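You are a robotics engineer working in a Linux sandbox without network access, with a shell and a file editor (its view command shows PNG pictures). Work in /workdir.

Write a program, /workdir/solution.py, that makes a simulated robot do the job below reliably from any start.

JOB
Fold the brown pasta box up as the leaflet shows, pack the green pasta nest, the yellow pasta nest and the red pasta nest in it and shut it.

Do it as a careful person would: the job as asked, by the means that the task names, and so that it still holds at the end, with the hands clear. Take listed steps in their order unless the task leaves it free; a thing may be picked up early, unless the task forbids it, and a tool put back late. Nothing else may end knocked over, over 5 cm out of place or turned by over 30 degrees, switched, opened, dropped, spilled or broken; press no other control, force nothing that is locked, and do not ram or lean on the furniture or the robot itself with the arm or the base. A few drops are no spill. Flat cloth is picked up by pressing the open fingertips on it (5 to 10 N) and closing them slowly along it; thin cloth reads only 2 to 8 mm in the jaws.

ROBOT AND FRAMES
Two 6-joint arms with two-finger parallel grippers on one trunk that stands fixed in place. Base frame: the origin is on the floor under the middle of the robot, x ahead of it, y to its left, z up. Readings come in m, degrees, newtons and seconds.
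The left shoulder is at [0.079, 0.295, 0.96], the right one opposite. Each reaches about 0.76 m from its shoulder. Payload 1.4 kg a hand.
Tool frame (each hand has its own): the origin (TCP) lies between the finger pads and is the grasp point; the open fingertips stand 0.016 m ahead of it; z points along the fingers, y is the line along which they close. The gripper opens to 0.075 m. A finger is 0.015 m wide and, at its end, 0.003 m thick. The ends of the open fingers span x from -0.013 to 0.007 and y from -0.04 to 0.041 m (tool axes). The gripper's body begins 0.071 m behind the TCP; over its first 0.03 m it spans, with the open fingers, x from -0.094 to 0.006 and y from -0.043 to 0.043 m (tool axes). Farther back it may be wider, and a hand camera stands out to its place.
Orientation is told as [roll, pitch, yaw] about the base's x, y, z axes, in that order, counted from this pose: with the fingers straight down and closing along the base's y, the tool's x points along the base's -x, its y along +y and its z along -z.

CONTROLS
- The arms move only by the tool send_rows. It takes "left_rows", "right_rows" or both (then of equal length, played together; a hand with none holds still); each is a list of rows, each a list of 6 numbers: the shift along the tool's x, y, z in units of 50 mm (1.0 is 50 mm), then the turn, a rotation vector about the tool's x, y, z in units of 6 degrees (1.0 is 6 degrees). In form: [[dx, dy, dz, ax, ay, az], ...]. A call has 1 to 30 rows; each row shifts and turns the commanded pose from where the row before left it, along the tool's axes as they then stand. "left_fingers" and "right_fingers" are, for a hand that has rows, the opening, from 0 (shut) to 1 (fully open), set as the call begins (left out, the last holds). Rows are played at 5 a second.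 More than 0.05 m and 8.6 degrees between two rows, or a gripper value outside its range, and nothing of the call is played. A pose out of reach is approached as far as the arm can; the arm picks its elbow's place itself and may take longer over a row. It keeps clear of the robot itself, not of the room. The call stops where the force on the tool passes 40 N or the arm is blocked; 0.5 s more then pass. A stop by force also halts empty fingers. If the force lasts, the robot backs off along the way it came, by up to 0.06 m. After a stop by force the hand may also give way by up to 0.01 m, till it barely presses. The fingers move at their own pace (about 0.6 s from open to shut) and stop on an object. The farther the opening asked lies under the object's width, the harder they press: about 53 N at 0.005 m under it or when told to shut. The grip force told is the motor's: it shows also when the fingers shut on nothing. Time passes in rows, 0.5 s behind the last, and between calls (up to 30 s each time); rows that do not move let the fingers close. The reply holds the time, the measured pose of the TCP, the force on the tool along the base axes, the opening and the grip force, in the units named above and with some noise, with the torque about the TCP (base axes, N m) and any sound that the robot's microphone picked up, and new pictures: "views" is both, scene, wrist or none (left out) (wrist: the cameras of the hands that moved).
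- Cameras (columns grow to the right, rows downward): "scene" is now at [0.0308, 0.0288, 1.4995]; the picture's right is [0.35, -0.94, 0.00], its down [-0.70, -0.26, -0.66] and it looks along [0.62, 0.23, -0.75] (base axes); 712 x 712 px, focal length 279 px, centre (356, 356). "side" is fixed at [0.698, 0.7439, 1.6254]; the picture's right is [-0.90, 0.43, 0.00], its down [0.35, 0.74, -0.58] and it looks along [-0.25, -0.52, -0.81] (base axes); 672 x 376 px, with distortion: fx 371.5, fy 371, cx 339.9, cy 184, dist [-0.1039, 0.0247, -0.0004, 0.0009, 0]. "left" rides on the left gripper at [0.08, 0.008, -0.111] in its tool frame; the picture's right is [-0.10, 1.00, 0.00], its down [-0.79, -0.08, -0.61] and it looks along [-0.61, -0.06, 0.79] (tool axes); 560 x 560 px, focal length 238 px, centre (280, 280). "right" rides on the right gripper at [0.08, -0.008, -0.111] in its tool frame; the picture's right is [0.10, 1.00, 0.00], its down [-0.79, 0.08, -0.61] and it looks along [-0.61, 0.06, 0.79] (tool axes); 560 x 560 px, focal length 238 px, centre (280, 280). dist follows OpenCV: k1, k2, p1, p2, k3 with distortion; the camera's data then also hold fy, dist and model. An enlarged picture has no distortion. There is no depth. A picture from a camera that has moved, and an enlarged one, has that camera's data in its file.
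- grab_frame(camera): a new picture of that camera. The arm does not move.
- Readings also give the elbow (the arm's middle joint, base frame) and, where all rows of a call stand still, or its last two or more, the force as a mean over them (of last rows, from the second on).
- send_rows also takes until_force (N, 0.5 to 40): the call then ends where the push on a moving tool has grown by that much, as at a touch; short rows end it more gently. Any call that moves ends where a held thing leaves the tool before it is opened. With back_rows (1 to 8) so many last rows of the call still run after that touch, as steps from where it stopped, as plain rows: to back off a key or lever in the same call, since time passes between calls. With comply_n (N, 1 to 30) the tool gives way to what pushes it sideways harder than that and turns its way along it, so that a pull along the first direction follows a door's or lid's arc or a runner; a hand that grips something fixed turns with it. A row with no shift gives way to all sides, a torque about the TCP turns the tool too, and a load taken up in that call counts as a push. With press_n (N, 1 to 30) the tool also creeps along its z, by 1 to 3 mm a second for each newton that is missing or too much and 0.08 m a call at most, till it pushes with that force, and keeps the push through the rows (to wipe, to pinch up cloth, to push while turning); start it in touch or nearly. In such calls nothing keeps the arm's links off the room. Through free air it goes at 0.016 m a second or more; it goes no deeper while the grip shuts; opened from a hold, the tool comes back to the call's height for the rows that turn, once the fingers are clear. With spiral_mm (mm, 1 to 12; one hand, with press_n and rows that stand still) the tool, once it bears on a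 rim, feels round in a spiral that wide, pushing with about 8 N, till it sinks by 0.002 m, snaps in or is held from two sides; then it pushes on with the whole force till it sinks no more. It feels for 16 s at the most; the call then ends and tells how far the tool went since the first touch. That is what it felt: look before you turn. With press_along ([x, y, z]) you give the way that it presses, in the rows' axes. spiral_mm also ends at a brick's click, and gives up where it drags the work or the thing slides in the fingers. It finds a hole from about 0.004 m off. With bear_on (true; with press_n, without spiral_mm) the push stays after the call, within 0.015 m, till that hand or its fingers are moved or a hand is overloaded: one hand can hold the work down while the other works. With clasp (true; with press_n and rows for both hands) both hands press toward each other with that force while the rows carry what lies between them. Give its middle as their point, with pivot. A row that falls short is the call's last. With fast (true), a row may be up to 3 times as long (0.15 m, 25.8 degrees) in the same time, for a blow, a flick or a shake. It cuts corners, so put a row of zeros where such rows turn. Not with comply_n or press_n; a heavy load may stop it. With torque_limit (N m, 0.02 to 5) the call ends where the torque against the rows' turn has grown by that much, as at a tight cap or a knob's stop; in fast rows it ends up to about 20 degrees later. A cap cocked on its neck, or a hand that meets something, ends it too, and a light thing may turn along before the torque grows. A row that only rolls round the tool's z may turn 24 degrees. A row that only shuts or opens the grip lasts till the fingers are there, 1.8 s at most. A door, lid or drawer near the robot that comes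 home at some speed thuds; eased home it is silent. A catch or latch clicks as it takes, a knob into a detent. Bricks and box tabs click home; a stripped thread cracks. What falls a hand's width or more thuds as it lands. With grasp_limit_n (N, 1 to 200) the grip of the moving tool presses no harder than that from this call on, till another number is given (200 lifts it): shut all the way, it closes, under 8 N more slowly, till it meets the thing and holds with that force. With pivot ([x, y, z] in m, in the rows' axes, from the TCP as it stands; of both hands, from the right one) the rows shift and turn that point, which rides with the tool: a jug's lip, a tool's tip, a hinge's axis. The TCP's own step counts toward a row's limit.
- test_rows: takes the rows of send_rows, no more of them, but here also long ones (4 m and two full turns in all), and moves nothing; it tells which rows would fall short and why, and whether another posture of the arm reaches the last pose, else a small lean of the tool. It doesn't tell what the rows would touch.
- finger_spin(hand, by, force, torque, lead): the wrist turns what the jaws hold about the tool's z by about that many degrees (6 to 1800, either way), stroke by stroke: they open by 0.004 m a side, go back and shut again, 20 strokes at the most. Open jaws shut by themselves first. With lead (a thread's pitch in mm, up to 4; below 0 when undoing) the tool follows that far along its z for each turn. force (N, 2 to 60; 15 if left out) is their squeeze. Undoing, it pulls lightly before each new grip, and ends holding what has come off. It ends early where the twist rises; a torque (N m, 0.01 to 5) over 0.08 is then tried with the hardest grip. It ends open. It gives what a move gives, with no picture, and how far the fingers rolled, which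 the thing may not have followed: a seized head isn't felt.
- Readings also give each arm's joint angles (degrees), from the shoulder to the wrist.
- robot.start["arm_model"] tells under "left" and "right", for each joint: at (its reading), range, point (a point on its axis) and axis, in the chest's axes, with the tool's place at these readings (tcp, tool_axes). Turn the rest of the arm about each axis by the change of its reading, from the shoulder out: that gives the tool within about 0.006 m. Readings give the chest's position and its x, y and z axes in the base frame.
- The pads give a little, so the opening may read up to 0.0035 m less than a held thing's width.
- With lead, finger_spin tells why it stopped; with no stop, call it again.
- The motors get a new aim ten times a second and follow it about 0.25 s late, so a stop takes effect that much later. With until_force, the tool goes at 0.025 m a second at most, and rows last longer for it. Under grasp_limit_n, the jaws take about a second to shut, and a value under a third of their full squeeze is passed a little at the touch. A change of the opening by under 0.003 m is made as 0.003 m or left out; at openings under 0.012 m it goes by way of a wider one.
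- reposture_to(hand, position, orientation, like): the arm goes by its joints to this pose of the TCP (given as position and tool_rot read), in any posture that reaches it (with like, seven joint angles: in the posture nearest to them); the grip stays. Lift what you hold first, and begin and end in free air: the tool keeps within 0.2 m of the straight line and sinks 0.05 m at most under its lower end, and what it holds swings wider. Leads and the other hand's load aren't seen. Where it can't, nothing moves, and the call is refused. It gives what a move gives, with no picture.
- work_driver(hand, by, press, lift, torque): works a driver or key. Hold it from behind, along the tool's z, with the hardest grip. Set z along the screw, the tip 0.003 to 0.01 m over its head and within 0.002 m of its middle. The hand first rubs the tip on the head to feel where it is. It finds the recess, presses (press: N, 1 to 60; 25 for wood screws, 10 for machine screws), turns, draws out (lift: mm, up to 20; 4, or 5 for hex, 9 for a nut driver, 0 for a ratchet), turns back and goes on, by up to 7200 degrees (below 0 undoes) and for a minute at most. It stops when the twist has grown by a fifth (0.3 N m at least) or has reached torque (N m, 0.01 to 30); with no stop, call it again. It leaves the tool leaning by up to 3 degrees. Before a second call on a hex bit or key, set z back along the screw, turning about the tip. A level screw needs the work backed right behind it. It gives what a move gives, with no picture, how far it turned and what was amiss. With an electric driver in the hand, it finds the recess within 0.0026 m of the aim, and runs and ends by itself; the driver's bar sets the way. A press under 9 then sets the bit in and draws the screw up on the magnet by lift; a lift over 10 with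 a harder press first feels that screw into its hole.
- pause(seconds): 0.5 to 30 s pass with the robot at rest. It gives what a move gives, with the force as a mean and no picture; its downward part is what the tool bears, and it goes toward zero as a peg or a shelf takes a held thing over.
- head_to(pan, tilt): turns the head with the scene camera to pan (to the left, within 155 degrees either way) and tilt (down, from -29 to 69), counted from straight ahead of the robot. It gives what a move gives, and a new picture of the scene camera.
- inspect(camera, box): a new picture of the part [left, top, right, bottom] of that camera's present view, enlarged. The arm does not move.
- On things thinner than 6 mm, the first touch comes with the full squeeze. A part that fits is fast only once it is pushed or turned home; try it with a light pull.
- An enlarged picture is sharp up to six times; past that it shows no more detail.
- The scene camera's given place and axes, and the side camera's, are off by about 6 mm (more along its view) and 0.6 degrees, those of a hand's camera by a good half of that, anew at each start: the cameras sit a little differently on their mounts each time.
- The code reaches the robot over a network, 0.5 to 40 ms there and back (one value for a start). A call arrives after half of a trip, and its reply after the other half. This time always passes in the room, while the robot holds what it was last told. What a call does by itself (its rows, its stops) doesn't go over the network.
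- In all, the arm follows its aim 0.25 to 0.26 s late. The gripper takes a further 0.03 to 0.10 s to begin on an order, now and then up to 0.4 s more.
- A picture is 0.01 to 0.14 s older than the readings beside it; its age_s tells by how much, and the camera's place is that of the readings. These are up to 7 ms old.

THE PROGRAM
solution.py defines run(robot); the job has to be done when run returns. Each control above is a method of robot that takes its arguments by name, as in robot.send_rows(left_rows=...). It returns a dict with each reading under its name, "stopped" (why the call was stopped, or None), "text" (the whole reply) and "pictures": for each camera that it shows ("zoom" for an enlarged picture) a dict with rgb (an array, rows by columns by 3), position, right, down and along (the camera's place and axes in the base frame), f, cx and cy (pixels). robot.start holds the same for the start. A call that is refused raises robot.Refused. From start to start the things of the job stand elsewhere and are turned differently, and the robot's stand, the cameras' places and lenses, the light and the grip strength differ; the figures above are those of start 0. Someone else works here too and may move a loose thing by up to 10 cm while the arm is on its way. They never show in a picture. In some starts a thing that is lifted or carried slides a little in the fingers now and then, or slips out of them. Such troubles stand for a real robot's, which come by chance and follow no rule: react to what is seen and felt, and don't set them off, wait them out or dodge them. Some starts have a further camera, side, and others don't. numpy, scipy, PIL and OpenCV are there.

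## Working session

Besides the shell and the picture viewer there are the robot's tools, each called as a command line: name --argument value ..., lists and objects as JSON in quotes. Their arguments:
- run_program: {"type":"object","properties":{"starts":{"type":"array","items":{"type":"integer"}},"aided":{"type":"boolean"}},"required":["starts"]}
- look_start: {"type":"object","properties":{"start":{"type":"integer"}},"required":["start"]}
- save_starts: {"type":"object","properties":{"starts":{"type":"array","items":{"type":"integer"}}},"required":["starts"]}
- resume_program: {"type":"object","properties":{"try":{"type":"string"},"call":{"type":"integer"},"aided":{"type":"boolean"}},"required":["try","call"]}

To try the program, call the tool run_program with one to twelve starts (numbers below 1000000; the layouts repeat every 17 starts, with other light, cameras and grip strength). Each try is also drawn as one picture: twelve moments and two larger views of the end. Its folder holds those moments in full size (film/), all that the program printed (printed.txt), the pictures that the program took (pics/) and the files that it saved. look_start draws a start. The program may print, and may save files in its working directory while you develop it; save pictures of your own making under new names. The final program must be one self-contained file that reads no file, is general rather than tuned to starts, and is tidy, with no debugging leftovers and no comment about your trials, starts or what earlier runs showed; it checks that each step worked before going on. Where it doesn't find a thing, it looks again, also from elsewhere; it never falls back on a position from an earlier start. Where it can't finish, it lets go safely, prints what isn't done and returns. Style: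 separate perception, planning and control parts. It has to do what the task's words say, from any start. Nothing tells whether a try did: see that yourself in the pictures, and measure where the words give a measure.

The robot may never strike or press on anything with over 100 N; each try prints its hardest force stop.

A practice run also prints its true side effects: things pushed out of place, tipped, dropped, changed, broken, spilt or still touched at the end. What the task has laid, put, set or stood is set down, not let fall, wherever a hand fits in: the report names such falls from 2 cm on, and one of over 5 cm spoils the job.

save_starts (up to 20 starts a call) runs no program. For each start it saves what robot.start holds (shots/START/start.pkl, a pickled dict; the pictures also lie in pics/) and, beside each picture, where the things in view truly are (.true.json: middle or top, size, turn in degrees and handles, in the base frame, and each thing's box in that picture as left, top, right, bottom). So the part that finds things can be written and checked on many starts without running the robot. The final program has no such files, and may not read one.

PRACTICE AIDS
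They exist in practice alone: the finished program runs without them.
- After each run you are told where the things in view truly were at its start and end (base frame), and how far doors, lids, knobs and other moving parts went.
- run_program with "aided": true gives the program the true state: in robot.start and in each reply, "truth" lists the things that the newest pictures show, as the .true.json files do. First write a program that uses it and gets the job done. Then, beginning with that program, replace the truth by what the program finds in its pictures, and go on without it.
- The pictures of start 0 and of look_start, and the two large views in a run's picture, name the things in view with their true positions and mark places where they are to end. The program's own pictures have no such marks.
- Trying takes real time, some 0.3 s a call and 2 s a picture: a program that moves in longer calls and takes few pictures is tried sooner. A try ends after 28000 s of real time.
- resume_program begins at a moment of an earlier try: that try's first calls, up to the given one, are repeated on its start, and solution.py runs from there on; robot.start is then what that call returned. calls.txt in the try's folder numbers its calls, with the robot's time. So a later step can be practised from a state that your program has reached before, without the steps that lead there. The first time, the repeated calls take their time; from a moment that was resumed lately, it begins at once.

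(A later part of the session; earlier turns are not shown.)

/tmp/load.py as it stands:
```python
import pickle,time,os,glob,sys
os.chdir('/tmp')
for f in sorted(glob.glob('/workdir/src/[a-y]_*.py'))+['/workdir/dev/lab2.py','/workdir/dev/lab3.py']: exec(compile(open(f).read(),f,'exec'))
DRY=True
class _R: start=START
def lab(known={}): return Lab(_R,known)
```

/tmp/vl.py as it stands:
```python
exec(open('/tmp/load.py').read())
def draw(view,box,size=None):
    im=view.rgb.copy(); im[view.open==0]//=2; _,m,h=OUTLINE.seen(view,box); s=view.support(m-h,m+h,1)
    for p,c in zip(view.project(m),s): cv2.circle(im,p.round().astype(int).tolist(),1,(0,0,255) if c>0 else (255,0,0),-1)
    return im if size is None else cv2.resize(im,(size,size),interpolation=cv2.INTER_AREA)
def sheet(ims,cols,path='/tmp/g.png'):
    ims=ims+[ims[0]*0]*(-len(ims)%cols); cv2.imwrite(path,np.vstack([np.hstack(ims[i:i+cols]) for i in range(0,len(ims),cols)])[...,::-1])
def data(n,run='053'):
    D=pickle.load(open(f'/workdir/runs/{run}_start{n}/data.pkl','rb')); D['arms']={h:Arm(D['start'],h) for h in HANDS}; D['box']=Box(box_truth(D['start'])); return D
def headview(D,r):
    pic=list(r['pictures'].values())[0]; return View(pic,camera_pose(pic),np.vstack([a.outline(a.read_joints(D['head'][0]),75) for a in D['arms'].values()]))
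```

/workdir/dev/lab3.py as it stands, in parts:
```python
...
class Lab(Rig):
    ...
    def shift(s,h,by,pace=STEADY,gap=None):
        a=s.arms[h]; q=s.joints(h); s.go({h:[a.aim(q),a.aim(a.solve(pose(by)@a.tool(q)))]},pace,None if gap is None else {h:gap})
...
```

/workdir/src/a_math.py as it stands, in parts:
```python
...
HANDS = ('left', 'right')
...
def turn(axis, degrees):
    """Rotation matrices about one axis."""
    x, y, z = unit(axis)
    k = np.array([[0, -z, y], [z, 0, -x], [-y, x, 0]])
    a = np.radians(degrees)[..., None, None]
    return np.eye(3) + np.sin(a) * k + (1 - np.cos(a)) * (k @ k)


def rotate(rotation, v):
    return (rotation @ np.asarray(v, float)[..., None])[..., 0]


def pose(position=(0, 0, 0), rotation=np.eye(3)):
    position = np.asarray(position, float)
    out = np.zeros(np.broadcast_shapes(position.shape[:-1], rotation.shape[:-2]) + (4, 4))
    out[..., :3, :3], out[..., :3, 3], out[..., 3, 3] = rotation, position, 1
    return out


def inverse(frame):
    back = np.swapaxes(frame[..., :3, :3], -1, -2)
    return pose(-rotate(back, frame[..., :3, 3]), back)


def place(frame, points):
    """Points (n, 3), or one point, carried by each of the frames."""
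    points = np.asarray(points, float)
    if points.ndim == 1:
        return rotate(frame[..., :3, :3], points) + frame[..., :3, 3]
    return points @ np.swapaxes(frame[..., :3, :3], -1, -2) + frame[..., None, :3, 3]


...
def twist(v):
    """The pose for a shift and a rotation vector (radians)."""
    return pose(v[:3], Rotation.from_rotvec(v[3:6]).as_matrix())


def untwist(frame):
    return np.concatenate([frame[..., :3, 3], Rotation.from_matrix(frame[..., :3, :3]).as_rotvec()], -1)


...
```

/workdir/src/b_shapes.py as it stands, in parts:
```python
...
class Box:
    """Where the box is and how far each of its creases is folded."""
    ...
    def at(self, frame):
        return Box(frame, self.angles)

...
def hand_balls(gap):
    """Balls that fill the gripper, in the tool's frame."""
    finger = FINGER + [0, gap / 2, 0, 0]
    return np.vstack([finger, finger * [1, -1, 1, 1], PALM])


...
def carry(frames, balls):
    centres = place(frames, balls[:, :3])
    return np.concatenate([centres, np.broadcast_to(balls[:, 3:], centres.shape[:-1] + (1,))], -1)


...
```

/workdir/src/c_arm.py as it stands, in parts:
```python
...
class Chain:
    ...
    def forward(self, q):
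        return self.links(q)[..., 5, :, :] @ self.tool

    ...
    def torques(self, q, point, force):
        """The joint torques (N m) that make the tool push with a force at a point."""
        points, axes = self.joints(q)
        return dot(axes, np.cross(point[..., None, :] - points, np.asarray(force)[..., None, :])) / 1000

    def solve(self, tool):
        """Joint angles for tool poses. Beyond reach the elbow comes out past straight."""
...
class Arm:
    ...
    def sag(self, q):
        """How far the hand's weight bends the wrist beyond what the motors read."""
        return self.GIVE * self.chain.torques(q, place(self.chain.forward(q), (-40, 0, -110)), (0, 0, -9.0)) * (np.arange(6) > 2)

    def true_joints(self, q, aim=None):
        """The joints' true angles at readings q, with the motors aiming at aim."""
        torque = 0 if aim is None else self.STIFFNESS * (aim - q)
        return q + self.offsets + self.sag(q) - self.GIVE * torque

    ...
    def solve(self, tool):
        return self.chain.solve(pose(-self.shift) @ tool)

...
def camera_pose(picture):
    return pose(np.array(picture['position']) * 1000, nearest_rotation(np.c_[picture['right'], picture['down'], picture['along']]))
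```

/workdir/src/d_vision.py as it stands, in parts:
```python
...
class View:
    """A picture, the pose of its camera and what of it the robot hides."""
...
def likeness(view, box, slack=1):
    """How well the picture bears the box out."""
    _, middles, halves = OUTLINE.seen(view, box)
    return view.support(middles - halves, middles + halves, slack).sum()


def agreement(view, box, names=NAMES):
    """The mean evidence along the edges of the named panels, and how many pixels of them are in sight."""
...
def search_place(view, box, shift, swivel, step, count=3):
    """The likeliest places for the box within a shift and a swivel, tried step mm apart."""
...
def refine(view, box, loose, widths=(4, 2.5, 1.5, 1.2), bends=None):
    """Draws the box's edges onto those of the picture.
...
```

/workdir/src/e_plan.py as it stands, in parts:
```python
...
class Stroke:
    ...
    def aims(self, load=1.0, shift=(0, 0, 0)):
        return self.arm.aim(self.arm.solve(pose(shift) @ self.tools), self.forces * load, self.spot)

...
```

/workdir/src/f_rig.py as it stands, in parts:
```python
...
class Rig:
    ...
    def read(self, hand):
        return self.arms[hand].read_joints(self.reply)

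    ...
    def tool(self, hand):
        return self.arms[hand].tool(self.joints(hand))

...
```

View /tmp/g.png

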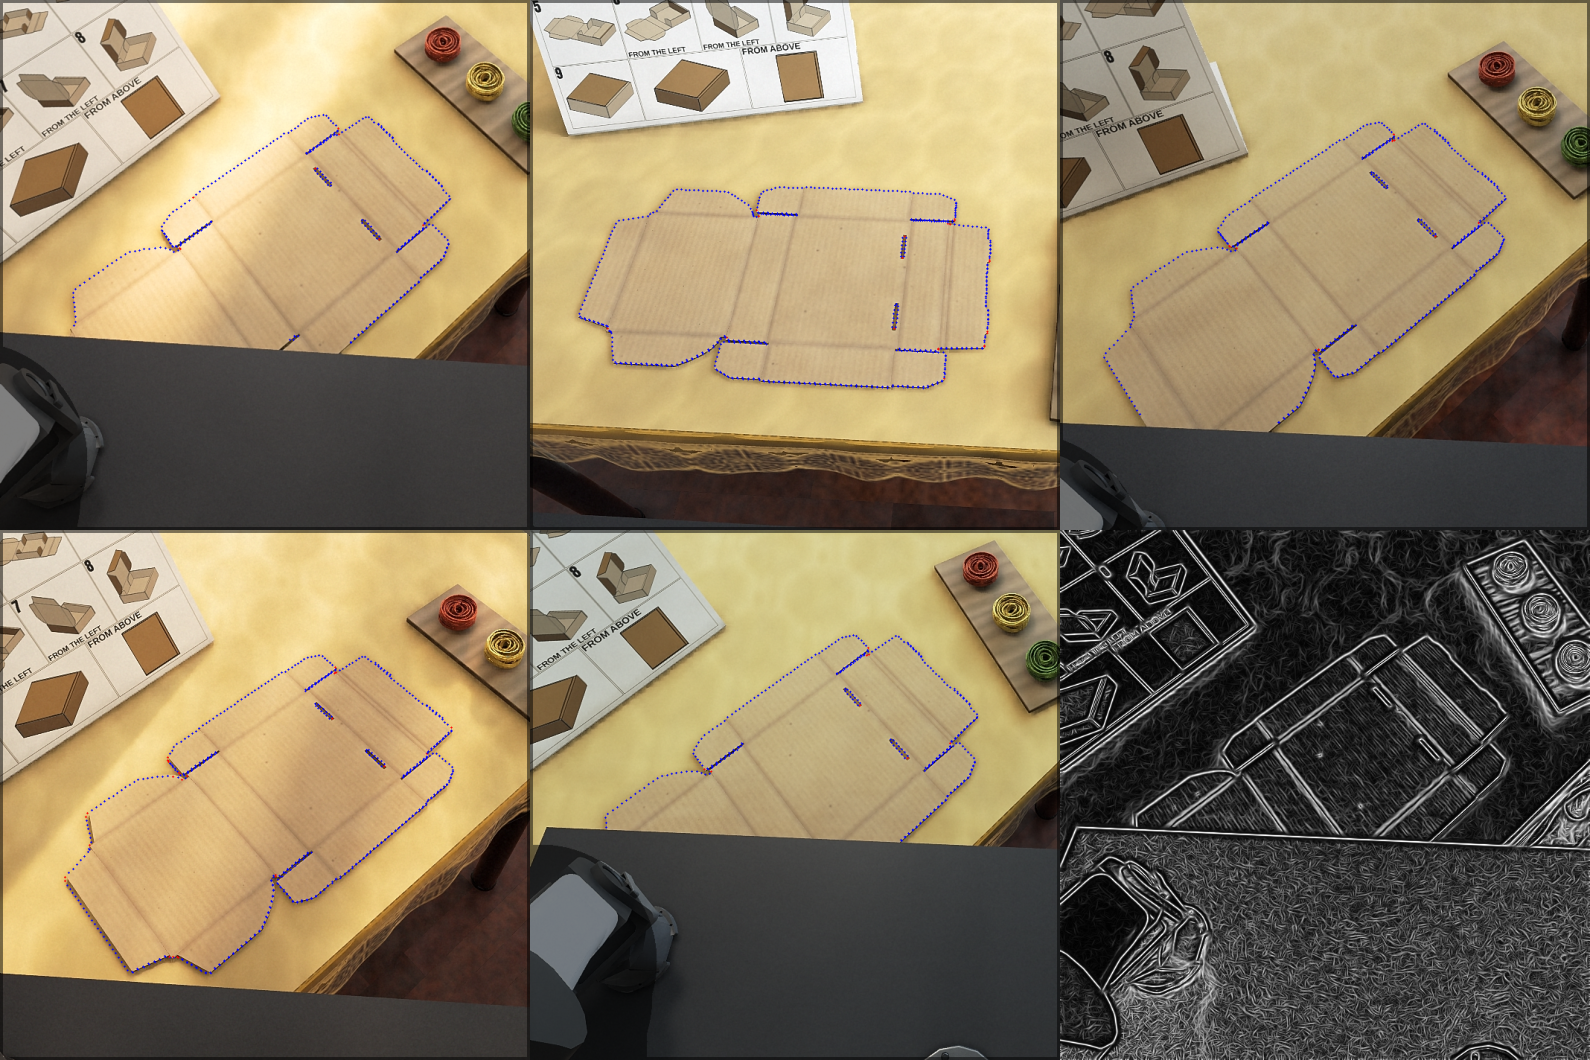

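```bash
cd /workdir
cat > /tmp/t2.py <<'E'
exec(open('/tmp/vl.py').read())
out={}
for n in (2,3,0,10,14):
    D=data(n); v=headview(D,D['head'][1]); ims=[]
    c=search_place(v,Box(pose((420,100,750))),280,180,12)
    b0=max([refine(v,b,(20,20,6,0.6,0.6,5),(8,6,4,2.5,1.5,1.2))[0] for b in c],key=lambda b:likeness(v,b))
    b0=b0.at(pose((*b0.frame[:2,3],750),turn(Z,np.degrees(np.arctan2(b0.frame[1,0],b0.frame[0,0])))))
    rows=[]; t=time.time()
    for h,aim,r in D['views']:
        a=D['arms'][h]; pic=r['pictures'][h]; cam=camera_pose(pic); q=a.chain.solve(cam@inverse(a.camera))
        v=View(pic,cam,carry(cam@inverse(a.camera),hand_balls(75)[:-6]))
        c=search_place(v,b0,40,9,5,2)
        fits=[refine(v,b,(15,15,12,4,4,4),(16,12,9,6,4,2.5,1.5,1.2)) for b in c+[b0]]
        b,info=max(fits,key=lambda f:likeness(v,f[0])); rows.append((h,aim,q,inverse(cam)@b.frame,info,agreement(v,b)))
        ims.append(draw(v,b,266))
    print(n,round(time.time()-t),' '.join(f'{r[5][0]:.2f}' for r in rows)); out[n]=rows
    sheet(ims,6,f'/tmp/w{n}.png')
pickle.dump(out,open('/tmp/rel.pkl','wb'))
E
python3 /tmp/t2.py
```

```text
2 10 0.42 0.34 0.41 0.37 0.33 0.30 0.44 0.39 0.30 0.38 0.44 0.40 0.30 0.40 0.25 0.39 0.43 0.41 0.41 0.39 0.31 0.41 0.27 0.39
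3 10 0.48 0.38 0.48 0.24 0.39 0.46 0.46 0.42 0.43 0.44 0.48 0.40 0.47 0.47 0.44 0.38 0.49 0.40 0.41 0.48 0.43 0.40 0.42 0.45
0 10 0.43 0.41 0.31 0.36 0.48 0.44 0.51 0.47 0.43 0.49 0.45 0.45 0.41 0.46 0.41 0.41 0.47 0.47 0.45 0.49 0.45 0.48 0.43 0.50
10 10 0.26 0.46 0.35 0.42 0.40 0.39 0.30 0.42 0.38 0.47 0.44 0.41 0.43 0.46 0.46 0.38 0.49 0.35 0.46 0.46 0.43 0.44 0.39 0.49
14 10 0.44 0.39 0.43 0.42 0.45 0.41 0.40 0.44 0.37 0.42 0.41 0.34 0.39 0.38 0.45 0.40 0.44 0.42 0.32 0.42 0.26 0.41 0.44 0.40
```

View /tmp/w2.png

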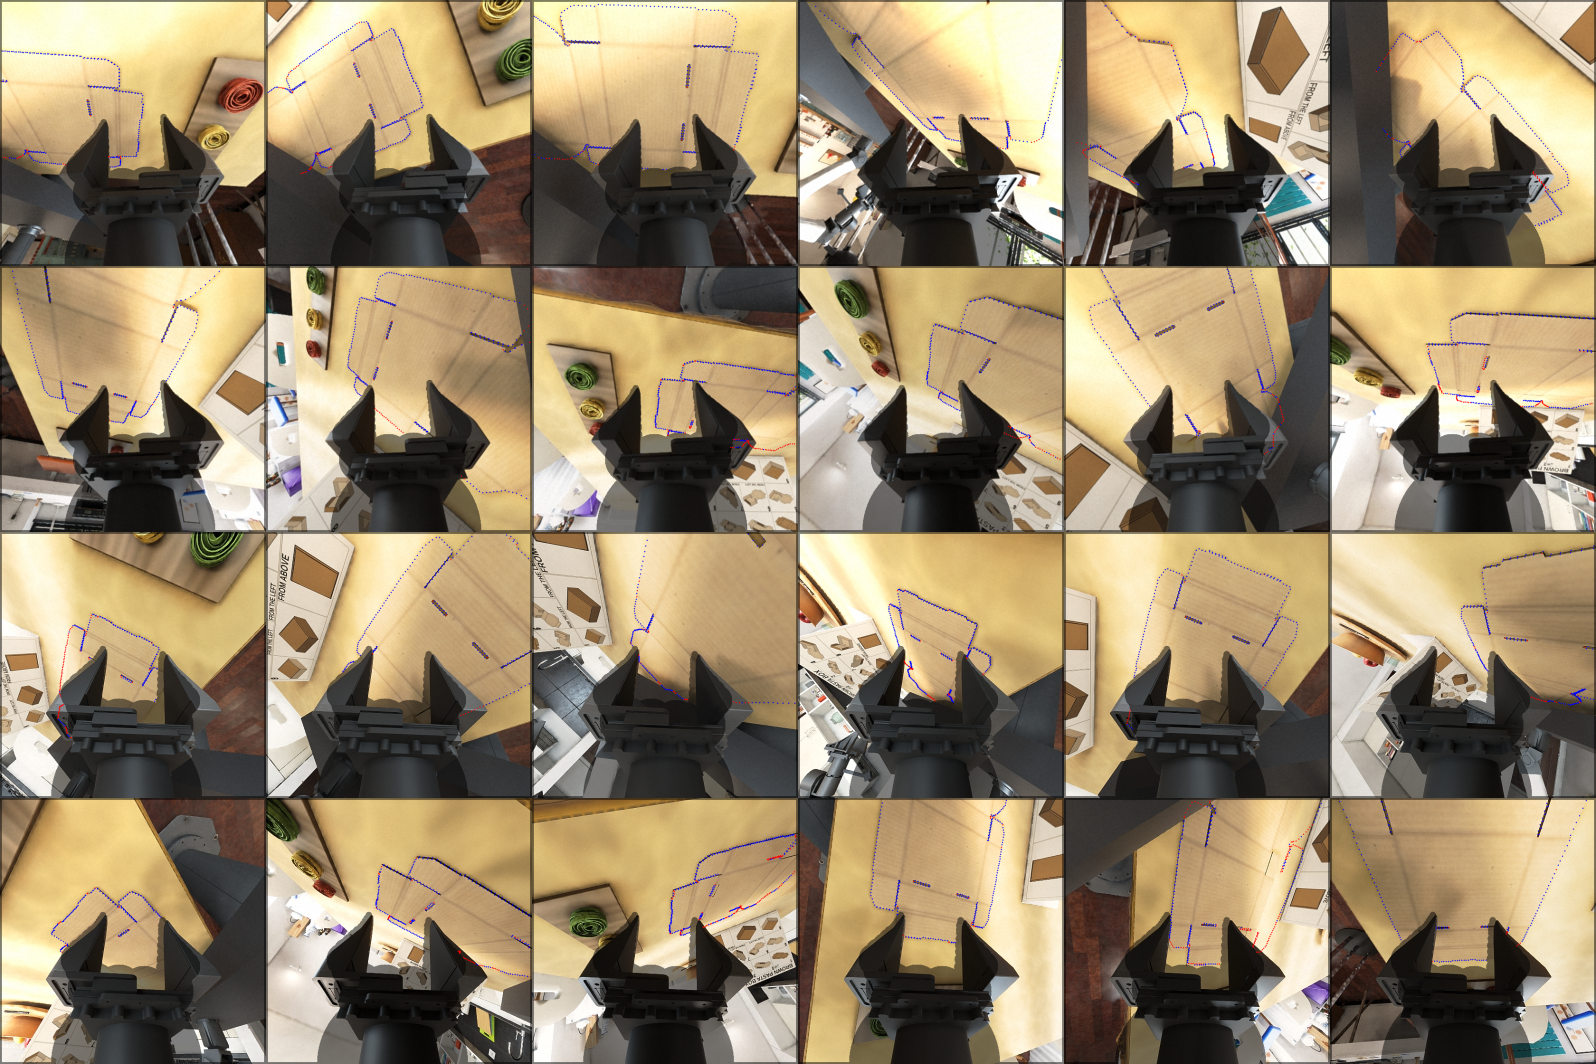

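```bash
cd /workdir; cat > /tmp/t3.py <<'E'
exec(open('/tmp/vl.py').read())
REL=pickle.load(open('/tmp/rel.pkl','rb'))
def adj(T):
    R,p=T[:3,:3],T[:3,3]; return np.block([[R,np.cross(np.eye(3),p)@R],[np.zeros((3,3)),R]])
def calib(D,rows,box0,sp_box,sp_shift,extra=False):
    arms=D['arms']; W=[]
    for h,aim,q,rel,info,ag in rows:
        A=adj(inverse(rel)); C=np.linalg.inv(info/4+1e-6*np.eye(6))+A@np.diag(np.r_[[0.6]*3,[np.radians(0.2)]*3]**2)@A.T
        W.append(np.linalg.inv(np.linalg.cholesky(C)))
    W=np.array(W); hs=np.array([r[0] for r in rows]); aims=np.array([r[1] for r in rows]); qs=np.array([r[2] for r in rows]); rels=np.array([r[3] for r in rows])
    sp=np.r_[sp_box[:3],np.radians(sp_box[3]),np.tile(np.r_[[0.04]*6,[2.5]*3,[np.radians(0.3)]*3,[sp_shift]*3,[1.0 if extra else 1e-4]*12],2)]
    def pred(x):
        x=x*sp; B=pose(x[:3])@box0@pose(rotation=turn(Z,np.degrees(x[3]))); E=np.zeros((len(rows),6)); CE=np.zeros((len(rows),6))
        for i,h in enumerate(HANDS):
            p=x[4+27*i:31+27*i]; a=arms[h]; a.offsets=p[:6]; a.shift=p[12:15]; m=hs==h
            tq=a.STIFFNESS*(aims[m]-qs[m]); gt=a.chain.torques(qs[m],place(a.chain.forward(qs[m]),(-40,0,-110)),(0,0,-9.0))
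            cam=a.tool(a.true_joints(qs[m],aims[m])+a.GIVE*(p[15:21]*gt+p[21:27]*tq))@a.camera@twist(p[6:12])
            E[m]=untwist(inverse(B)@cam@rels[m]); CE[m]=untwist(inverse(B@inverse(rels[m]))@cam)
        return E,CE,B
    f=lambda x:np.r_[rotate(W,pred(x)[0]).ravel(),x]
    s=least_squares(f,np.zeros(len(sp))); s=least_squares(f,s.x,loss='soft_l1'); s=least_squares(f,s.x,loss='cauchy',f_scale=1.5)
    E,CE,B=pred(s.x); return s.x*sp,np.linalg.norm(rotate(W,E),axis=1),CE,B,s.cost
if __name__=='__main__':
  for n in REL:
    D=data(n); print('start',n)
    for tag,spb,sps,ex in (('true box, shift',[.01]*4,10,False),('true box,no shift',[.01]*4,.01,False),('free box',[15,15,10,2],.01,False),('true,shift,extra',[.01]*4,10,True)):
        x,chi,CE,B,c=calib(D,REL[n],D['box'].frame,spb,sps,ex)
        print(f' {tag:18s} cost {c:.0f} chi {np.median(chi):.1f} box',x[:3],round(np.degrees(x[3]),2),'shift',x[16:19],x[43:46],'med err',np.median(np.abs(CE[:,:3]),0),np.median(np.abs(np.degrees(CE[:,3:])),0).round(2).tolist())
    print('   off',np.degrees(x[4:10]),np.degrees(x[31:37]),'mount',x[10:13],np.degrees(x[13:16]),x[37:40],np.degrees(x[40:43])); print('   extra',x[19:31],x[46:58])
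E
python3 /tmp/t3.py
```

```text
start 2
 true box, shift    cost 112 chi 2.6 box [ 0. -0. -0.] 0.0 shift [-0.4  6.2 -2.4] [-8.2 -5.   4.3] med err [1.6 1.8 1.5] [0.39, 0.45, 0.25]
 true box,no shift  cost 137 chi 4.2 box [ 0. -0.  0.] 0.0 shift [-0.  0. -0.] [-0. -0. -0.] med err [2.6 3.  2.3] [0.56, 0.6, 0.31]
 free box           cost 123 chi 2.8 box [4.4 1.1 3.1] 0.79 shift [0. 0. 0.] [-0. -0. -0.] med err [2.3 2.1 1.8] [0.4, 0.45, 0.26]
 true,shift,extra   cost 103 chi 1.8 box [ 0. -0.  0.] 0.0 shift [-1.5  5.  -1.8] [-8.1 -3.4  0.4] med err [1.4 1.8 1.2] [0.33, 0.32, 0.24]
   off [-0.  -0.8 -0.  -0.2  0.2  4.1] [ 0.1  0.3  0.1 -2.7  0.1  1.5] mount [-2.3 -1.2 -1.9] [ 0.  -0.4 -0.2] [-4.9 -0.8  0.6] [0.1 0.  0.1]
   extra [-0.   1.3  0.5  1.3 -0.1  0.   1.3 -0.1  0.8  0.1 -0.4 -0.1] [ 0.   0.3  0.1 -0.3 -0.3 -0.   0.5  0.1  0.8 -0.1  0.3  0.4]
start 3
 true box, shift    cost 57 chi 1.7 box [ 0.  0. -0.] 0.0 shift [-5.1 -1.   1.6] [-11.9   0.9   2.5] med err [0.6 0.7 0.9] [0.16, 0.18, 0.22]
 true box,no shift  cost 93 chi 3.4 box [ 0.  0. -0.] 0.0 shift [-0.  0.  0.] [-0. -0.  0.] med err [1.2 2.1 1.7] [0.49, 0.19, 0.33]
 free box           cost 57 chi 1.6 box [ 6.4  4.7 -2.3] 0.63 shift [ 0. -0. -0.] [-0.  0.  0.] med err [0.6 0.8 0.8] [0.18, 0.18, 0.23]
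 true,shift,extra   cost 53 chi 1.4 box [ 0. -0. -0.] 0.0 shift [-4.4 -0.2  0.1] [-11.5   1.5   1.9] med err [0.6 0.5 0.8] [0.16, 0.15, 0.21]
   off [-0.  -0.2  0.5 -1.7 -0.2  0.6] [-0.1  0.7 -0.  -3.6 -0.4 -5. ] mount [0.8 4.5 2.9] [-0.2 -0.  -0.1] [ 0.1 -0.3  0.8] [-0.2 -0.1 -0.1]
   extra [ 0.   0.9  0.1 -0.6 -2.1 -0.   0.8  0.2  0.4  0.3  0.7 -0.7] [ 0.   0.8  0.1 -0.4  0.4 -0.   0.1 -0.1  0.1  0.8 -0.1  0.1]
start 0
 true box, shift    cost 58 chi 1.7 box [ 0. -0. -0.] 0.0 shift [-2.   3.3  0.2] [-3.1  3.2  3.5] med err [0.9 1.4 0.6] [0.21, 0.16, 0.22]
 true box,no shift  cost 68 chi 2.2 box [ 0. -0. -0.] 0.0 shift [-0.  0. -0.] [-0.  0.  0.] med err [1.1 1.4 1. ] [0.31, 0.17, 0.23]
 free box           cost 58 chi 1.8 box [ 2.2 -2.9 -0.6] 0.06 shift [ 0.  0. -0.] [-0. -0.  0.] med err [0.9 1.4 0.7] [0.21, 0.15, 0.22]
 true,shift,extra   cost 53 chi 1.6 box [ 0. -0. -0.] 0.0 shift [-1.7  3.1 -0.4] [-2.5  3.1  1.3] med err [0.9 1.2 0.7] [0.22, 0.12, 0.17]
   off [-0.7 -0.5  0.9 -1.4 -2.2  1.2] [ 0.4  0.4  0.3 -1.4  2.9  1.8] mount [-2.6 -1.8  0.1] [-0.1  0.1  0.1] [-0.6  5.2  1.7] [-0.3  0.1  0.2]
   extra [-0.   0.5  0.1 -0.6 -0.8  0.1  0.3 -0.2  0.5  0.1  0.1  0.1] [ 0.   0.2  0.   0.6  0.1  0.   0.3  1.3  0.2  0.1 -0.2  0. ]
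start 10
 true box, shift    cost 100 chi 2.5 box [0. 0. 0.] -0.0 shift [-4.6 -2.5 -3.5] [ 3.8 -2.5  1.4] med err [1.6 1.4 0.8] [0.18, 0.28, 0.24]
 true box,no shift  cost 112 chi 3.1 box [0. 0. 0.] -0.0 shift [-0. -0. -0.] [ 0. -0.  0.] med err [2.  1.6 0.9] [0.25, 0.32, 0.34]
 free box           cost 102 chi 2.5 box [ 1.3 -3.5  1.4] -0.86 shift [-0. -0. -0.] [0. 0. 0.] med err [1.6 1.3 1.2] [0.19, 0.27, 0.25]
 true,shift,extra   cost 96 chi 2.3 box [0. 0. 0.] -0.0 shift [-4.7 -2.2 -5.2] [ 2.9 -3.2  0.8] med err [1.4 1.2 0.8] [0.16, 0.29, 0.22]
   off [ 0.5 -0.9  0.2 -1.1  0.9 -2.5] [-0.3  0.8 -0.6  0.8 -0.6  2.6] mount [-0.1  2.  -4.2] [ 0.3 -0.1 -0. ] [-0.7  3.4 -5.1] [-0.  -0.1 -0. ]
   extra [ 0.   0.9  0.3  0.6 -0.1  0.1  0.5  1.2  0.7 -0.   0.2  0.1] [-0.   0.8  0.2  0.6  0.1 -0.   1.4  0.1  0.4  0.2 -0.   0. ]
start 14
 true box, shift    cost 76 chi 2.0 box [-0.  0. -0.] -0.0 shift [-2.1  2.1 -1.7] [ 8.1 -3.9  4.2] med err [1.4 0.7 0.9] [0.29, 0.39, 0.24]
 true box,no shift  cost 87 chi 2.5 box [-0. -0. -0.] -0.0 shift [-0.  0.  0.] [ 0. -0.  0.] med err [1.8 1.5 0.8] [0.21, 0.31, 0.2]
 free box           cost 80 chi 2.1 box [ 1.  -2.4 -1.2] -0.95 shift [-0.  0. -0.] [ 0. -0.  0.] med err [1.2 1.4 1. ] [0.34, 0.29, 0.23]
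 true,shift,extra   cost 74 chi 2.0 box [-0.  0. -0.] -0.0 shift [-1.7  2.5 -2.3] [ 8.2 -3.8  3.8] med err [1.3 0.7 0.7] [0.27, 0.31, 0.25]
   off [-0.8 -0.1 -0.6  0.6 -0.7  1. ] [-0.7  1.3 -0.2  1.8 -1.3  0.1] mount [-1.   3.3 -0.6] [ 0.2 -0.   0. ] [-0.4  0.9 -2.8] [-0.  -0.2 -0.1]
   extra [-0.   0.6  0.3  0.9 -0.2  0.   0.6  0.2  0.3  0.   0.3 -0.1] [-0.   0.3  0.1  0.1  0.2 -0.   0.6 -0.3  0.1  0.2  0.1 -0.2]
```

```bash
cd /workdir; cat > /tmp/t4.py <<'E'
src=open('/tmp/t3.py').read().split("if __name__")[0]; exec(src)
out={}
for n in REL:
    D=data(n); rows=REL[n]; views=[]
    for h,aim,r in D['views']:
        a=D['arms'][h]; pic=r['pictures'][h]; cam=camera_pose(pic); views.append(View(pic,cam,carry(cam@inverse(a.camera),hand_balls(75)[:-6])))
    for it in range(3):
        x,chi,CE,B,c=calib(D,rows,D['box'].frame,[15,15,10,2],4,True)
        print(n,it,f'cost {c:.0f} chi {np.median(chi):.1f}','med err',np.median(np.abs(CE[:,:3]),0),np.median(np.abs(np.degrees(CE[:,3:])),0).round(2).tolist(),'agree',np.mean([r[5][0] for r in rows]).round(3))
        if it==2: break
        new=[]
        for row,v,ce in zip(rows,views,CE):
            b=Box(v.frame@inverse(twist(ce))@row[3])
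            fits=[refine(v,b,(4,4,4,1,1,1),w) for w in ((5,3.5,2.5,1.5,1.2),(2.5,1.5,1.2))]+[refine(v,Box(v.frame@row[3]),(4,4,4,1,1,1),(1.2,))]
            b,info=max(fits,key=lambda f:likeness(v,f[0])); new.append((*row[:3],inverse(v.frame)@b.frame,info,agreement(v,b)))
        rows=new
    print('   chi',chi); out[n]=rows
    if n==10:
        sheet([draw(views[i],Box(views[i].frame@rows[i][3])) for i in (1,4,7,13,16,19)],3)
pickle.dump(out,open('/tmp/rel2.pkl','wb'))
E
python3 /tmp/t4.py
```

```text
2 0 cost 103 chi 1.8 med err [1.3 1.8 1.2] [0.32, 0.33, 0.23] agree 0.37
2 1 cost 40 chi 1.4 med err [0.5 1.5 0.7] [0.32, 0.2, 0.1] agree 0.391
2 2 cost 40 chi 1.4 med err [0.5 1.5 0.8] [0.32, 0.19, 0.1] agree 0.391
   chi [0.9 1.  2.8 2.4 2.7 1.9 1.4 2.4 1.3 1.2 2.2 1.  0.7 1.9 1.8 1.3 1.1 1.5 1.  5.2 2.  1.1 1.1 1. ]
3 0 cost 53 chi 1.4 med err [0.6 0.5 0.8] [0.16, 0.15, 0.21] agree 0.429
3 1 cost 34 chi 1.4 med err [0.6 0.5 0.8] [0.16, 0.16, 0.17] agree 0.444
3 2 cost 34 chi 1.4 med err [0.7 0.5 0.8] [0.16, 0.16, 0.17] agree 0.444
   chi [2.5 2.8 1.1 2.4 2.  1.7 0.9 1.6 1.2 3.1 3.1 1.7 1.5 1.3 1.4 1.3 1.8 1.3 1.2 0.7 1.4 1.3 1.3 0.4]
0 0 cost 53 chi 1.6 med err [0.9 1.2 0.7] [0.22, 0.12, 0.17] agree 0.444
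0 1 cost 36 chi 1.6 med err [0.8 1.1 0.6] [0.2, 0.13, 0.13] agree 0.455
0 2 cost 36 chi 1.7 med err [0.8 1.1 0.6] [0.22, 0.13, 0.13] agree 0.456
   chi [2.3 1.7 1.2 2.9 1.3 2.1 1.  1.4 1.2 1.7 3.  1.7 1.  0.8 0.4 1.3 1.4 2.3 1.7 1.1 3.3 2.  1.9 2.7]
10 0 cost 96 chi 2.3 med err [1.4 1.2 0.8] [0.17, 0.29, 0.22] agree 0.414
10 1 cost 40 chi 1.7 med err [0.9 1.2 0.5] [0.22, 0.21, 0.14] agree 0.44
10 2 cost 41 chi 1.7 med err [0.9 1.3 0.6] [0.22, 0.22, 0.14] agree 0.441
   chi [1.8 2.1 2.1 2.3 2.  1.6 2.4 0.8 1.4 1.4 2.1 1.5 1.6 1.1 2.1 1.8 1.2 1.5 2.2 0.7 1.7 1.5 3.8 3. ]
14 0 cost 74 chi 2.0 med err [1.3 0.6 0.7] [0.27, 0.31, 0.24] agree 0.402
14 1 cost 34 chi 1.6 med err [0.9 1.  0.6] [0.23, 0.23, 0.21] agree 0.415
14 2 cost 34 chi 1.6 med err [0.9 1.  0.5] [0.22, 0.22, 0.2] agree 0.415
   chi [2.8 2.1 1.6 1.1 2.  1.3 2.4 1.5 2.3 3.  1.4 1.  1.7 1.1 1.7 1.6 0.8 2.5 1.2 1.3 1.1 1.7 1.8 1.5]
```

View /tmp/g.png

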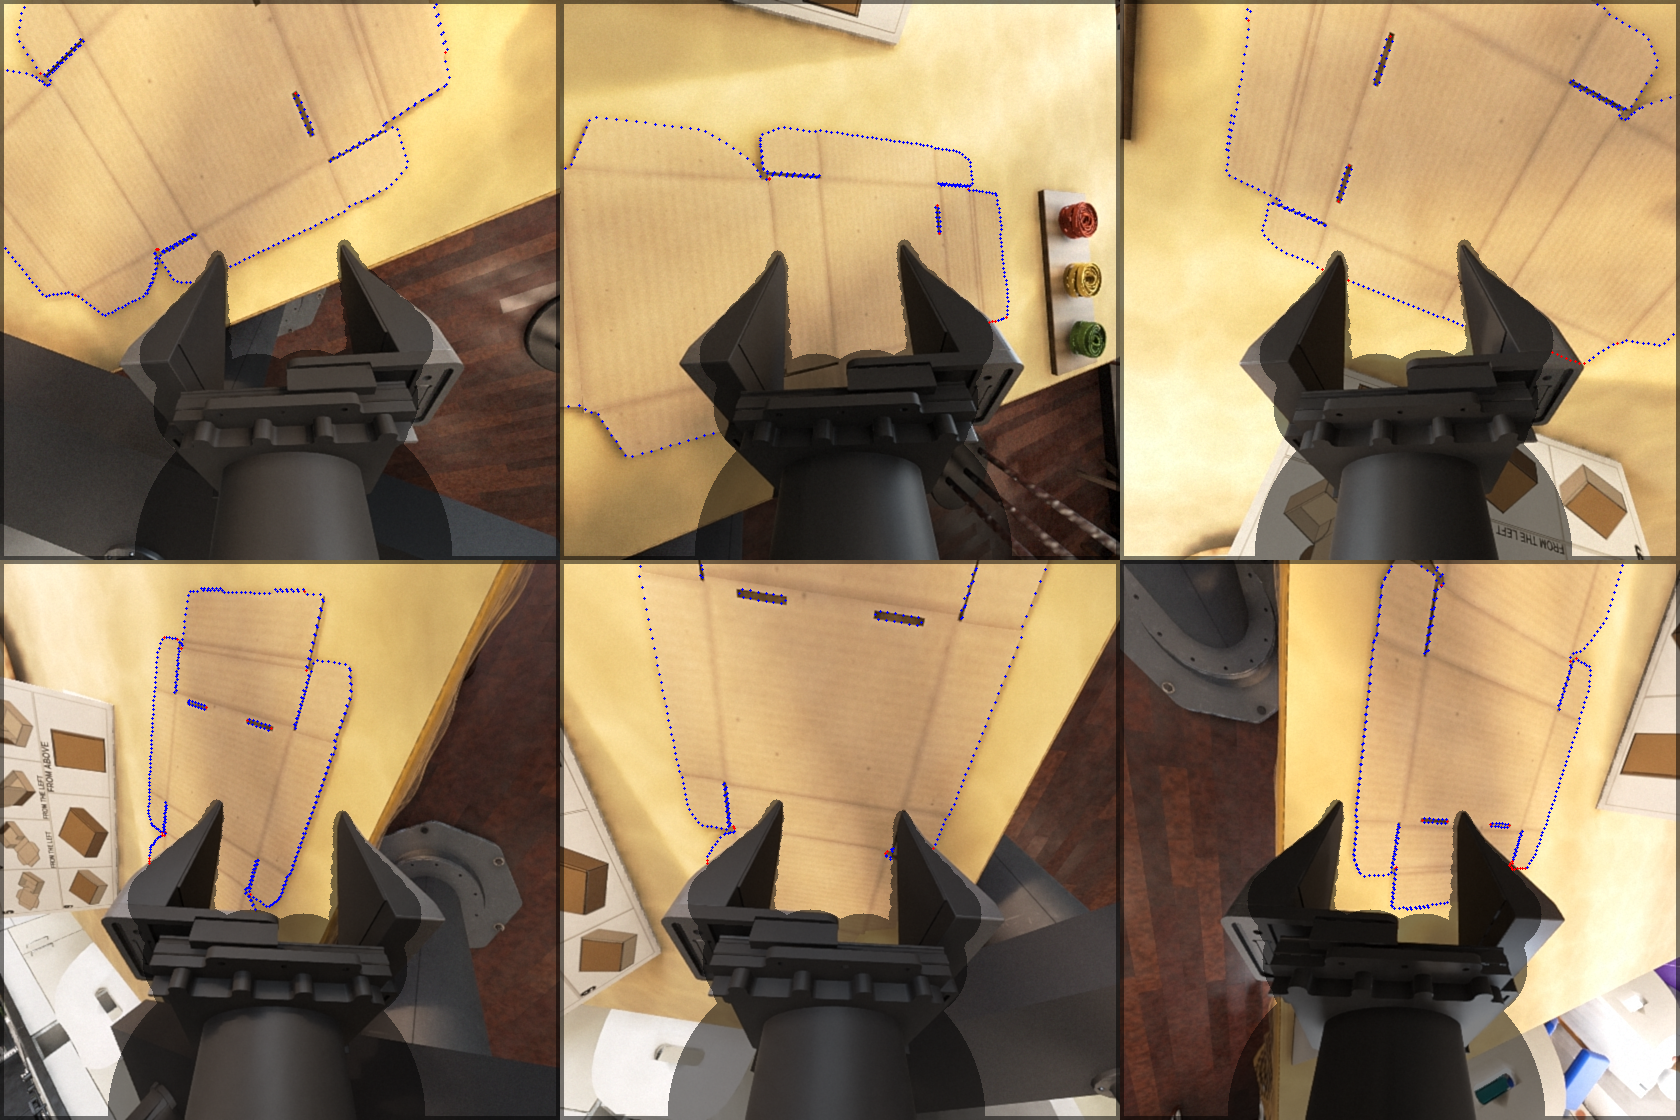

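```bash
cd /workdir; sed -i 's/ \* (np.arange(6) > 2)$//; s/bends the wrist beyond/bends the joints beyond/' src/c_arm.py; cat > /tmp/t5.py <<'E'
src=open('/tmp/t3.py').read().split("if __name__")[0]; exec(src)
REL=pickle.load(open('/tmp/rel2.pkl','rb')); ims=[]
for n in REL:
    D=data(n); rows=REL[n]
    x,chi,CE,B,c=calib(D,rows,D['box'].frame,[15,15,10,2],4,False)
    for i,h in enumerate(HANDS):
        a=D['arms'][h]; m=x[10+27*i:16+27*i]
        g=np.max([r['pictures'][h]['rgb'].mean(2) for hh,_,r in D['views'] if hh==h],0); dark=g<110
        tips=[]
        for lo,hi in ((180,280),(280,380)):
            sub=cv2.resize(g[200:300,lo:hi].astype('f4'),None,fx=8,fy=8,interpolation=cv2.INTER_CUBIC)<125; r0=np.argmax(sub.sum(1)>8); tips.append([lo+(np.flatnonzero(sub[r0+16]).mean()+.5)/8,200+(r0+.5)/8])
        tips=np.array(tips); out=[]
        for mm in (0*m,m):
            p=place(inverse(a.camera@twist(mm)),[(6,-38.8,16),(6,38.8,16)]); out.append((tips-(238.4*p[:,:2]/p[:,2:]+280)).ravel())
        print(n,h,round(c),'nominal',out[0],'calibrated',out[1],m[:3])
E
python3 /tmp/t5.py
```

```text
2 left 50 nominal [6.  3.1 3.5 2.6] calibrated [-1.1  2.8 -1.3  1.9] [-3.4 -0.5 -3.1]
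2 right 50 nominal [5.4 3.5 9.2 3.5] calibrated [-1.6  2.5  2.   2.6] [-4.3 -0.5  0.5]
3 left 36 nominal [-5.3 -5.7 -0.7 -6.7] calibrated [-2.8  2.3 -1.6  1.6] [0.7 3.7 3.8]
3 right 36 nominal [-1.5  2.6  3.4  3.7] calibrated [-1.8  2.8  2.2  3.6] [ 0.  -0.5  1. ]
0 left 40 nominal [0.1 4.5 4.4 3.7] calibrated [-3.7  1.8 -0.   1.2] [-2.8 -2.   0.5]
0 right 40 nominal [-0.1 -6.9  5.3 -6.3] calibrated [-0.3  3.7  4.1  4.1] [-0.6  5.5  1.2]
10 left 45 nominal [0.7 1.2 nan 3.1] calibrated [-2.1  1.8  nan  3.6] [-0.6  1.7 -4.9]
10 right 45 nominal [ 3.4 -2.  -0.3 -1.2] calibrated [-0.3  3.4  0.4  4.5] [-0.7  3.9 -5.2]
14 left 36 nominal [ 1.3 -3.9  1.5 -3.8] calibrated [-1.7  1.7  0.4  2.1] [-1.5  4.1 -2.1]
14 right 36 nominal [ 3.9 -0.3  2.7  0.7] calibrated [1.  1.3 2.8 2.3] [-0.1  1.5 -3.6]/tmp/t5.py:11: RuntimeWarning: Mean of empty slice.
  sub=cv2.resize(g[200:300,lo:hi].astype('f4'),None,fx=8,fy=8,interpolation=cv2.INTER_CUBIC)<125; r0=np.argmax(sub.sum(1)>8); tips.append([lo+(np.flatnonzero(sub[r0+16]).mean()+.5)/8,200+(r0+.5)/8])
numpy/_core/_methods.py:144: RuntimeWarning: invalid value encountered in scalar divide
  ret = ret.dtype.type(ret / rcount)
```

```bash
cd /workdir
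for r in 024 027 029 030; do echo "== $r"; cat runs/${r}_start9/log.txt | sed -E 's/ (lb|rb)=[0-9]+//g; s/ \|[0-9,]*$//' | cut -c1-135 | head -26; done
```

```text
== 024
PLAN front left 0.07 at [-0. 50.  3.] z [  -6.   -6. -100.] x [-100.    2.    6.]
PLAN front right 0.23 at [   0. -178.    0.] z [ 41.  -0. -91.] x [-91.   0. -41.]
PLAN front right 0.46 at [   0. -171.   22.] z [ 41.  25. -88.] x [-91.  11. -39.]
hold l p=-1.2,54.0,-0.5 F=0,2,-21/27 g=0 L=71 R=75 lf=81 rf=80
down dz=-5.7 r p=-8.0,-180.0,-5.7 F=1,0,-7/10 g=0 L=71 R=75 lf=81 rf=80
edge r p=-7.2,-177.4,-5.2 F=3,9,-7/10 g=0 L=71 R=75 lf=81 rf=80
load r p=-5.8,-175.5,-5.0 F=3,12,-8/11 g=0 L=71 R=75 lf=81 rf=80
lift r p=-7.4,-175.5,-5.4 F=2,12,-1/2 g=0 L=71 R=75 lf=81 rf=80
lift r p=-6.8,-175.4,0.9 F=2,12,3/-2 g=0 L=71 R=75 lf=81 rf=80 F=2 T=2 I=2
lift r p=0.9,-114.0,79.3 F=-1,5,1/2 g=0 L=71 R=75 lf=81 rf=80 F=41 T=36 I=12
off r p=0.5,-131.1,83.4 F=0,-0,-2/0 g=0 L=71 R=75 lf=81 rf=80 F=16 T=13
ready r p=-1.8,-174.1,14.5 F=-1,-0,2/-0 g=0 L=71 R=75 lf=81 rf=80 F=16 T=13
break r p=-1.4,-164.9,15.2 F=-0,0,1/0 g=0 L=71 R=75 lf=81 rf=80 F=16 T=13
break r p=-1.5,-151.5,39.4 F=-0,1,2/-1 g=0 L=71 R=75 lf=81 rf=80 F=28 T=17 I=2
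break r p=-0.5,-129.0,61.0 F=-0,3,1/-1 g=0 L=71 R=75 lf=81 rf=80 F=40 T=25 I=6
break r p=-0.3,-110.6,71.3 F=0,2,2/-1 g=0 L=71 R=75 lf=81 rf=80 F=52 T=25 I=6
break r p=-1.2,-93.1,79.0 F=-1,2,2/-1 g=0 L=71 R=75 lf=81 rf=81 F=64 T=25 I=6
break r p=-1.1,-86.1,82.8 F=0,2,1/-1 g=0 L=71 R=75 lf=82 rf=83 F=69 T=25 I=6
break r p=-1.4,-68.9,84.0 F=1,2,0/-1 g=0 L=71 R=75 lf=86 rf=86 F=80 T=25 I=6
on r p=-0.2,-57.2,82.4 F=1,1,-0/2 g=0 L=71 R=75 lf=93 rf=92 F=88 T=25 I=6
on r p=-0.6,-48.1,78.7 F=1,1,-0/-0 g=0 L=71 R=75 lf=101 rf=103 F=94 T=26 I=6
on r p=-0.7,-41.8,75.4 F=-0,3,0/2 g=0 L=71 R=74 lf=107 rf=111 F=95 T=31 I=9
on r p=-0.9,-36.0,72.5 F=-0,4,0/2 g=0 L=71 R=73 lf=116 rf=122 F=97 T=35 I=10
on r p=0.2,-25.1,71.4 F=0,4,-1/2 g=0 L=70 R=73 lf=123 rf=131 F=99 T=40 I=12
rest r p=1.6,-175.3,42.2 F=2,1,-3/0 g=0 L=69 R=72 lf=82 rf=80 F=52 T=17 I=2
STATE 406.1 {'front wall': 52, 'wall top': 17, 'inner wall': 2, 'right side': 72, 'right front ear': 80, 'right back ear': 82, 'left si
== 027
PLAN roll left 0.01 at [  0. 100.   3.] z [  -2.   -8. -100.] x [-87. -48.   6.]
PLAN roll right 0.16 at [ -0. -91.  84.] z [ 31.   0. -95.] x [-95.   0. -31.]
hold l p=1.1,104.3,0.7 F=-1,1,-13/17 g=0 L=78 R=79 lf=82 F=55
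roll 55,50,5 r p=-3.3,-91.5,79.9 F=-1,-0,2/0 g=62 L=78 R=79 lf=82 rf=80 F=55 T=50 I=5
roll 72,50,5 r p=-1.6,-67.1,81.0 F=-1,0,2/1 g=62 L=77 R=78 lf=83 rf=83 F=67 T=53 I=5
roll 86,52,5 r p=-1.2,-47.2,75.7 F=-0,0,0/2 g=62 L=77 R=77 lf=86 rf=86 F=75 T=62 I=7
roll 90,58,6 r p=-0.9,-38.6,69.1 F=-0,0,-1/2 g=62 L=78 R=78 lf=94 rf=94 F=80 T=66 I=9
roll 90,68,8 r p=-0.5,-33.5,63.4 F=0,0,-4/4 g=62 L=80 R=80 lf=100 rf=99 F=82 T=69 I=10
roll 90,78,10 r p=-0.0,-28.8,55.4 F=1,-0,-5/4 g=62 L=83 R=83 lf=108 rf=106 F=87 T=73 I=11
roll 90,86,14 r p=-0.2,-26.9,44.1 F=0,-1,-4/3 g=62 L=89 R=89 lf=110 rf=108 F=89 T=83 I=13
roll 89,70,10 r p=-0.5,-31.8,52.5 F=-1,-1,3/-1 g=62 L=86 R=86 lf=99 rf=96 F=84 T=80 I=10
roll 89,86,14 r p=-1.1,-30.3,44.6 F=-1,-1,-3/5 g=62 L=89 R=88 lf=98 rf=96 F=84 T=86 I=13
roll 88,70,10 r p=-1.0,-32.4,55.6 F=-1,-1,2/0 g=62 L=85 R=86 lf=93 rf=91 F=83 T=78 I=10
roll 88,86,14 r p=-0.6,-30.8,45.6 F=-1,-0,-3/5 g=62 L=88 R=88 lf=93 rf=90 F=83 T=86 I=14
roll 88,82,28 r p=-0.7,-31.9,36.3 F=-2,-1,-3/5 g=62 L=91 R=90 lf=92 rf=90 F=84 T=92 I=18
roll 89,80,42 r p=-0.6,-32.7,32.0 F=-1,-1,-5/7 g=62 L=91 R=90 lf=92 rf=90 F=84 T=89 I=27
roll 90,80,56 r p=-0.6,-35.2,19.9 F=-1,-2,-1/2 g=62 L=90 R=90 lf=89 rf=89 F=87 T=90 I=40
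jaws r p=-0.6,-27.7,21.8 F=-0,-4,-2/2 g=36 L=89 R=89 lf=90 rf=90 F=88 T=93 I=40
down r p=-1.3,-27.7,20.2 F=1,-3,-2/1 g=36 L=90 R=90 lf=90 rf=90 F=88 T=96 I=39
STOP stopped in row 1 (right hand): the held thing left the tool; the commanded pose is now the measured one ['chest axes: [[1.0, 0.0, 
TROUBLE stop
STATE 481.4 {'front wall': 89, 'wall top': 97, 'inner wall': 61, 'right side': 90, 'right front ear': 90, 'right back ear': 82, 'left s
== 029
28 r p=4.8,-61.9,21.7 F=-0,-0,-1/1 g=27 L=90 R=90 lf=90 rf=90 F=89 T=97 I=46
down r p=-0.1,-62.7,2.8 F=-0,-0,-6/5 g=27 L=90 R=90 lf=90 rf=90 F=90 T=97 I=60
squeeze10 6.4 r p=-0.2,-62.5,2.1 F=-1,-0,-5/7 g=25 L=90 R=90 lf=90 rf=90 F=89 T=96 I=63
squeeze20 16.3 r p=-0.1,-62.6,2.1 F=-1,-0,-5/7 g=23 L=89 R=90 lf=90 rf=90 F=89 T=91 I=71
squeeze30 19.8 r p=0.3,-68.3,2.6 F=-0,1,-6/8 g=11 L=88 R=88 lf=90 rf=90 F=90 T=70 I=108
squeeze45 39.9 r p=-0.0,-70.1,1.9 F=-1,2,-5/6 g=9 L=88 R=88 lf=90 rf=90 F=90 T=73 I=107
open r p=-4.7,-66.5,-1.7 F=-1,1,-3/2 g=30 L=88 R=88 lf=90 rf=90 F=90 T=76 I=103
up r p=-5.0,-68.1,64.0 F=-0,0,3/-2 g=30 L=89 R=89 lf=90 rf=90 F=90 T=77 I=102
STATE 505.1 {'front wall': 90, 'wall top': 78, 'inner wall': 102, 'right side': 89, 'right front ear': 90, 'right back ear': 82, 'left 
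== 030
PLAN top left 0.01 at [  0. -73.  53.] z [  -6.   -6. -100.] x [100.  -2.  -6.]
   !! heard: click, click
top l p=-0.5,-69.7,50.2 F=-0,0,-3/6 g=0 L=89 R=89 lf=90 F=90 T=81 I=98
top l p=-0.2,-69.7,51.0 F=-0,1,-11/15 g=0 L=89 R=89 lf=90 F=90 T=83 I=96
top l p=1.4,-66.4,46.2 F=-2,2,-20/27 g=0 L=89 R=89 lf=90 F=90 T=92 I=87
off l p=2.2,-65.3,63.2 F=-1,-0,3/-2 g=0 L=90 R=90 lf=90 F=89 T=92 I=87
PLAN slide left 0.01 at [-0. 30.  3.] z [  -6.   -6. -100.] x [100.  -2.  -6.]
on l p=-1.2,33.1,0.8 F=-0,0,-6/9 g=0 L=90 R=90 lf=90 F=89 T=92 I=87
slid l p=3.3,-46.2,1.1 F=0,-3,-6/7 g=0 L=90 R=90 lf=90 F=89 T=92 I=87
left [ 1.9 -0.4  0. ]
STATE 528.1 {'front wall': 89, 'wall top': 92, 'inner wall': 87, 'right side': 90, 'right front ear': 90, 'right back ear': 82, 'left s
PLAN back right 0.10 at [ -0. -30.   3.] z [ 28.  -8. -96.] x [-92.  26. -29.]
PLAN back left 0.42 at [ 40. 308.  -0.] z [   0.    0. -100.] x [-87. -50.   0.]
PLAN back left 0.51 at [ 40. 296.  30.] z [-21. -40. -89.] x [-85. -38.  37.]
hold r p=-2.8,-29.9,-0.8 F=-1,0,-13/18 g=0 L=90 R=90 lf=90 F=89 T=92 I=87
down dz=-1.3 l p=40.9,316.7,-1.4 F=-1,-1,-7/8 g=0 L=89 R=90 lf=90 F=89 T=92 I=87
edge l p=43.2,309.8,-1.8 F=-1,-9,-4/2 g=0 L=89 R=89 lf=90 F=89 T=92 I=87
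load l p=43.8,309.8,-1.4 F=-2,-8,-7/-1 g=0 L=89 R=89 lf=90 F=89 T=92 I=87
lift l p=43.5,309.7,-1.5 F=-1,-8,-0/-1 g=0 L=89 R=89 lf=90 F=89 T=92 I=87
lift l p=43.9,309.3,14.8 F=-1,-6,-0/-4 g=0 L=89 R=89 lf=90 F=89 T=92 I=87 D=2
lift l p=42.8,233.4,165.1 F=-0,0,-1/-1 g=0 L=89 R=89 lf=90 F=89 T=92 I=87 P=1
off l p=41.1,244.4,165.2 F=-0,0,-1/2 g=0 L=89 R=89 lf=90 F=89 T=92 I=87 P=1
ready l p=41.9,306.5,31.0 F=0,0,1/3 g=0 L=89 R=89 lf=90 F=89 T=92 I=87 P=1 rw=1
raise l p=41.1,286.2,56.9 F=1,1,3/-2 g=0 L=89 R=89 lf=90 F=89 T=92 I=87 P=1 rw=1
raise l p=41.8,213.4,161.3 F=-1,-2,-2/-2 g=0 L=89 R=89 lf=90 F=89 T=92 I=87 rw=1
raise l p=40.0,111.1,211.4 F=-1,-1,-2/-1 g=0 L=89 R=89 lf=90 F=89 T=92 I=87 rw=1
```

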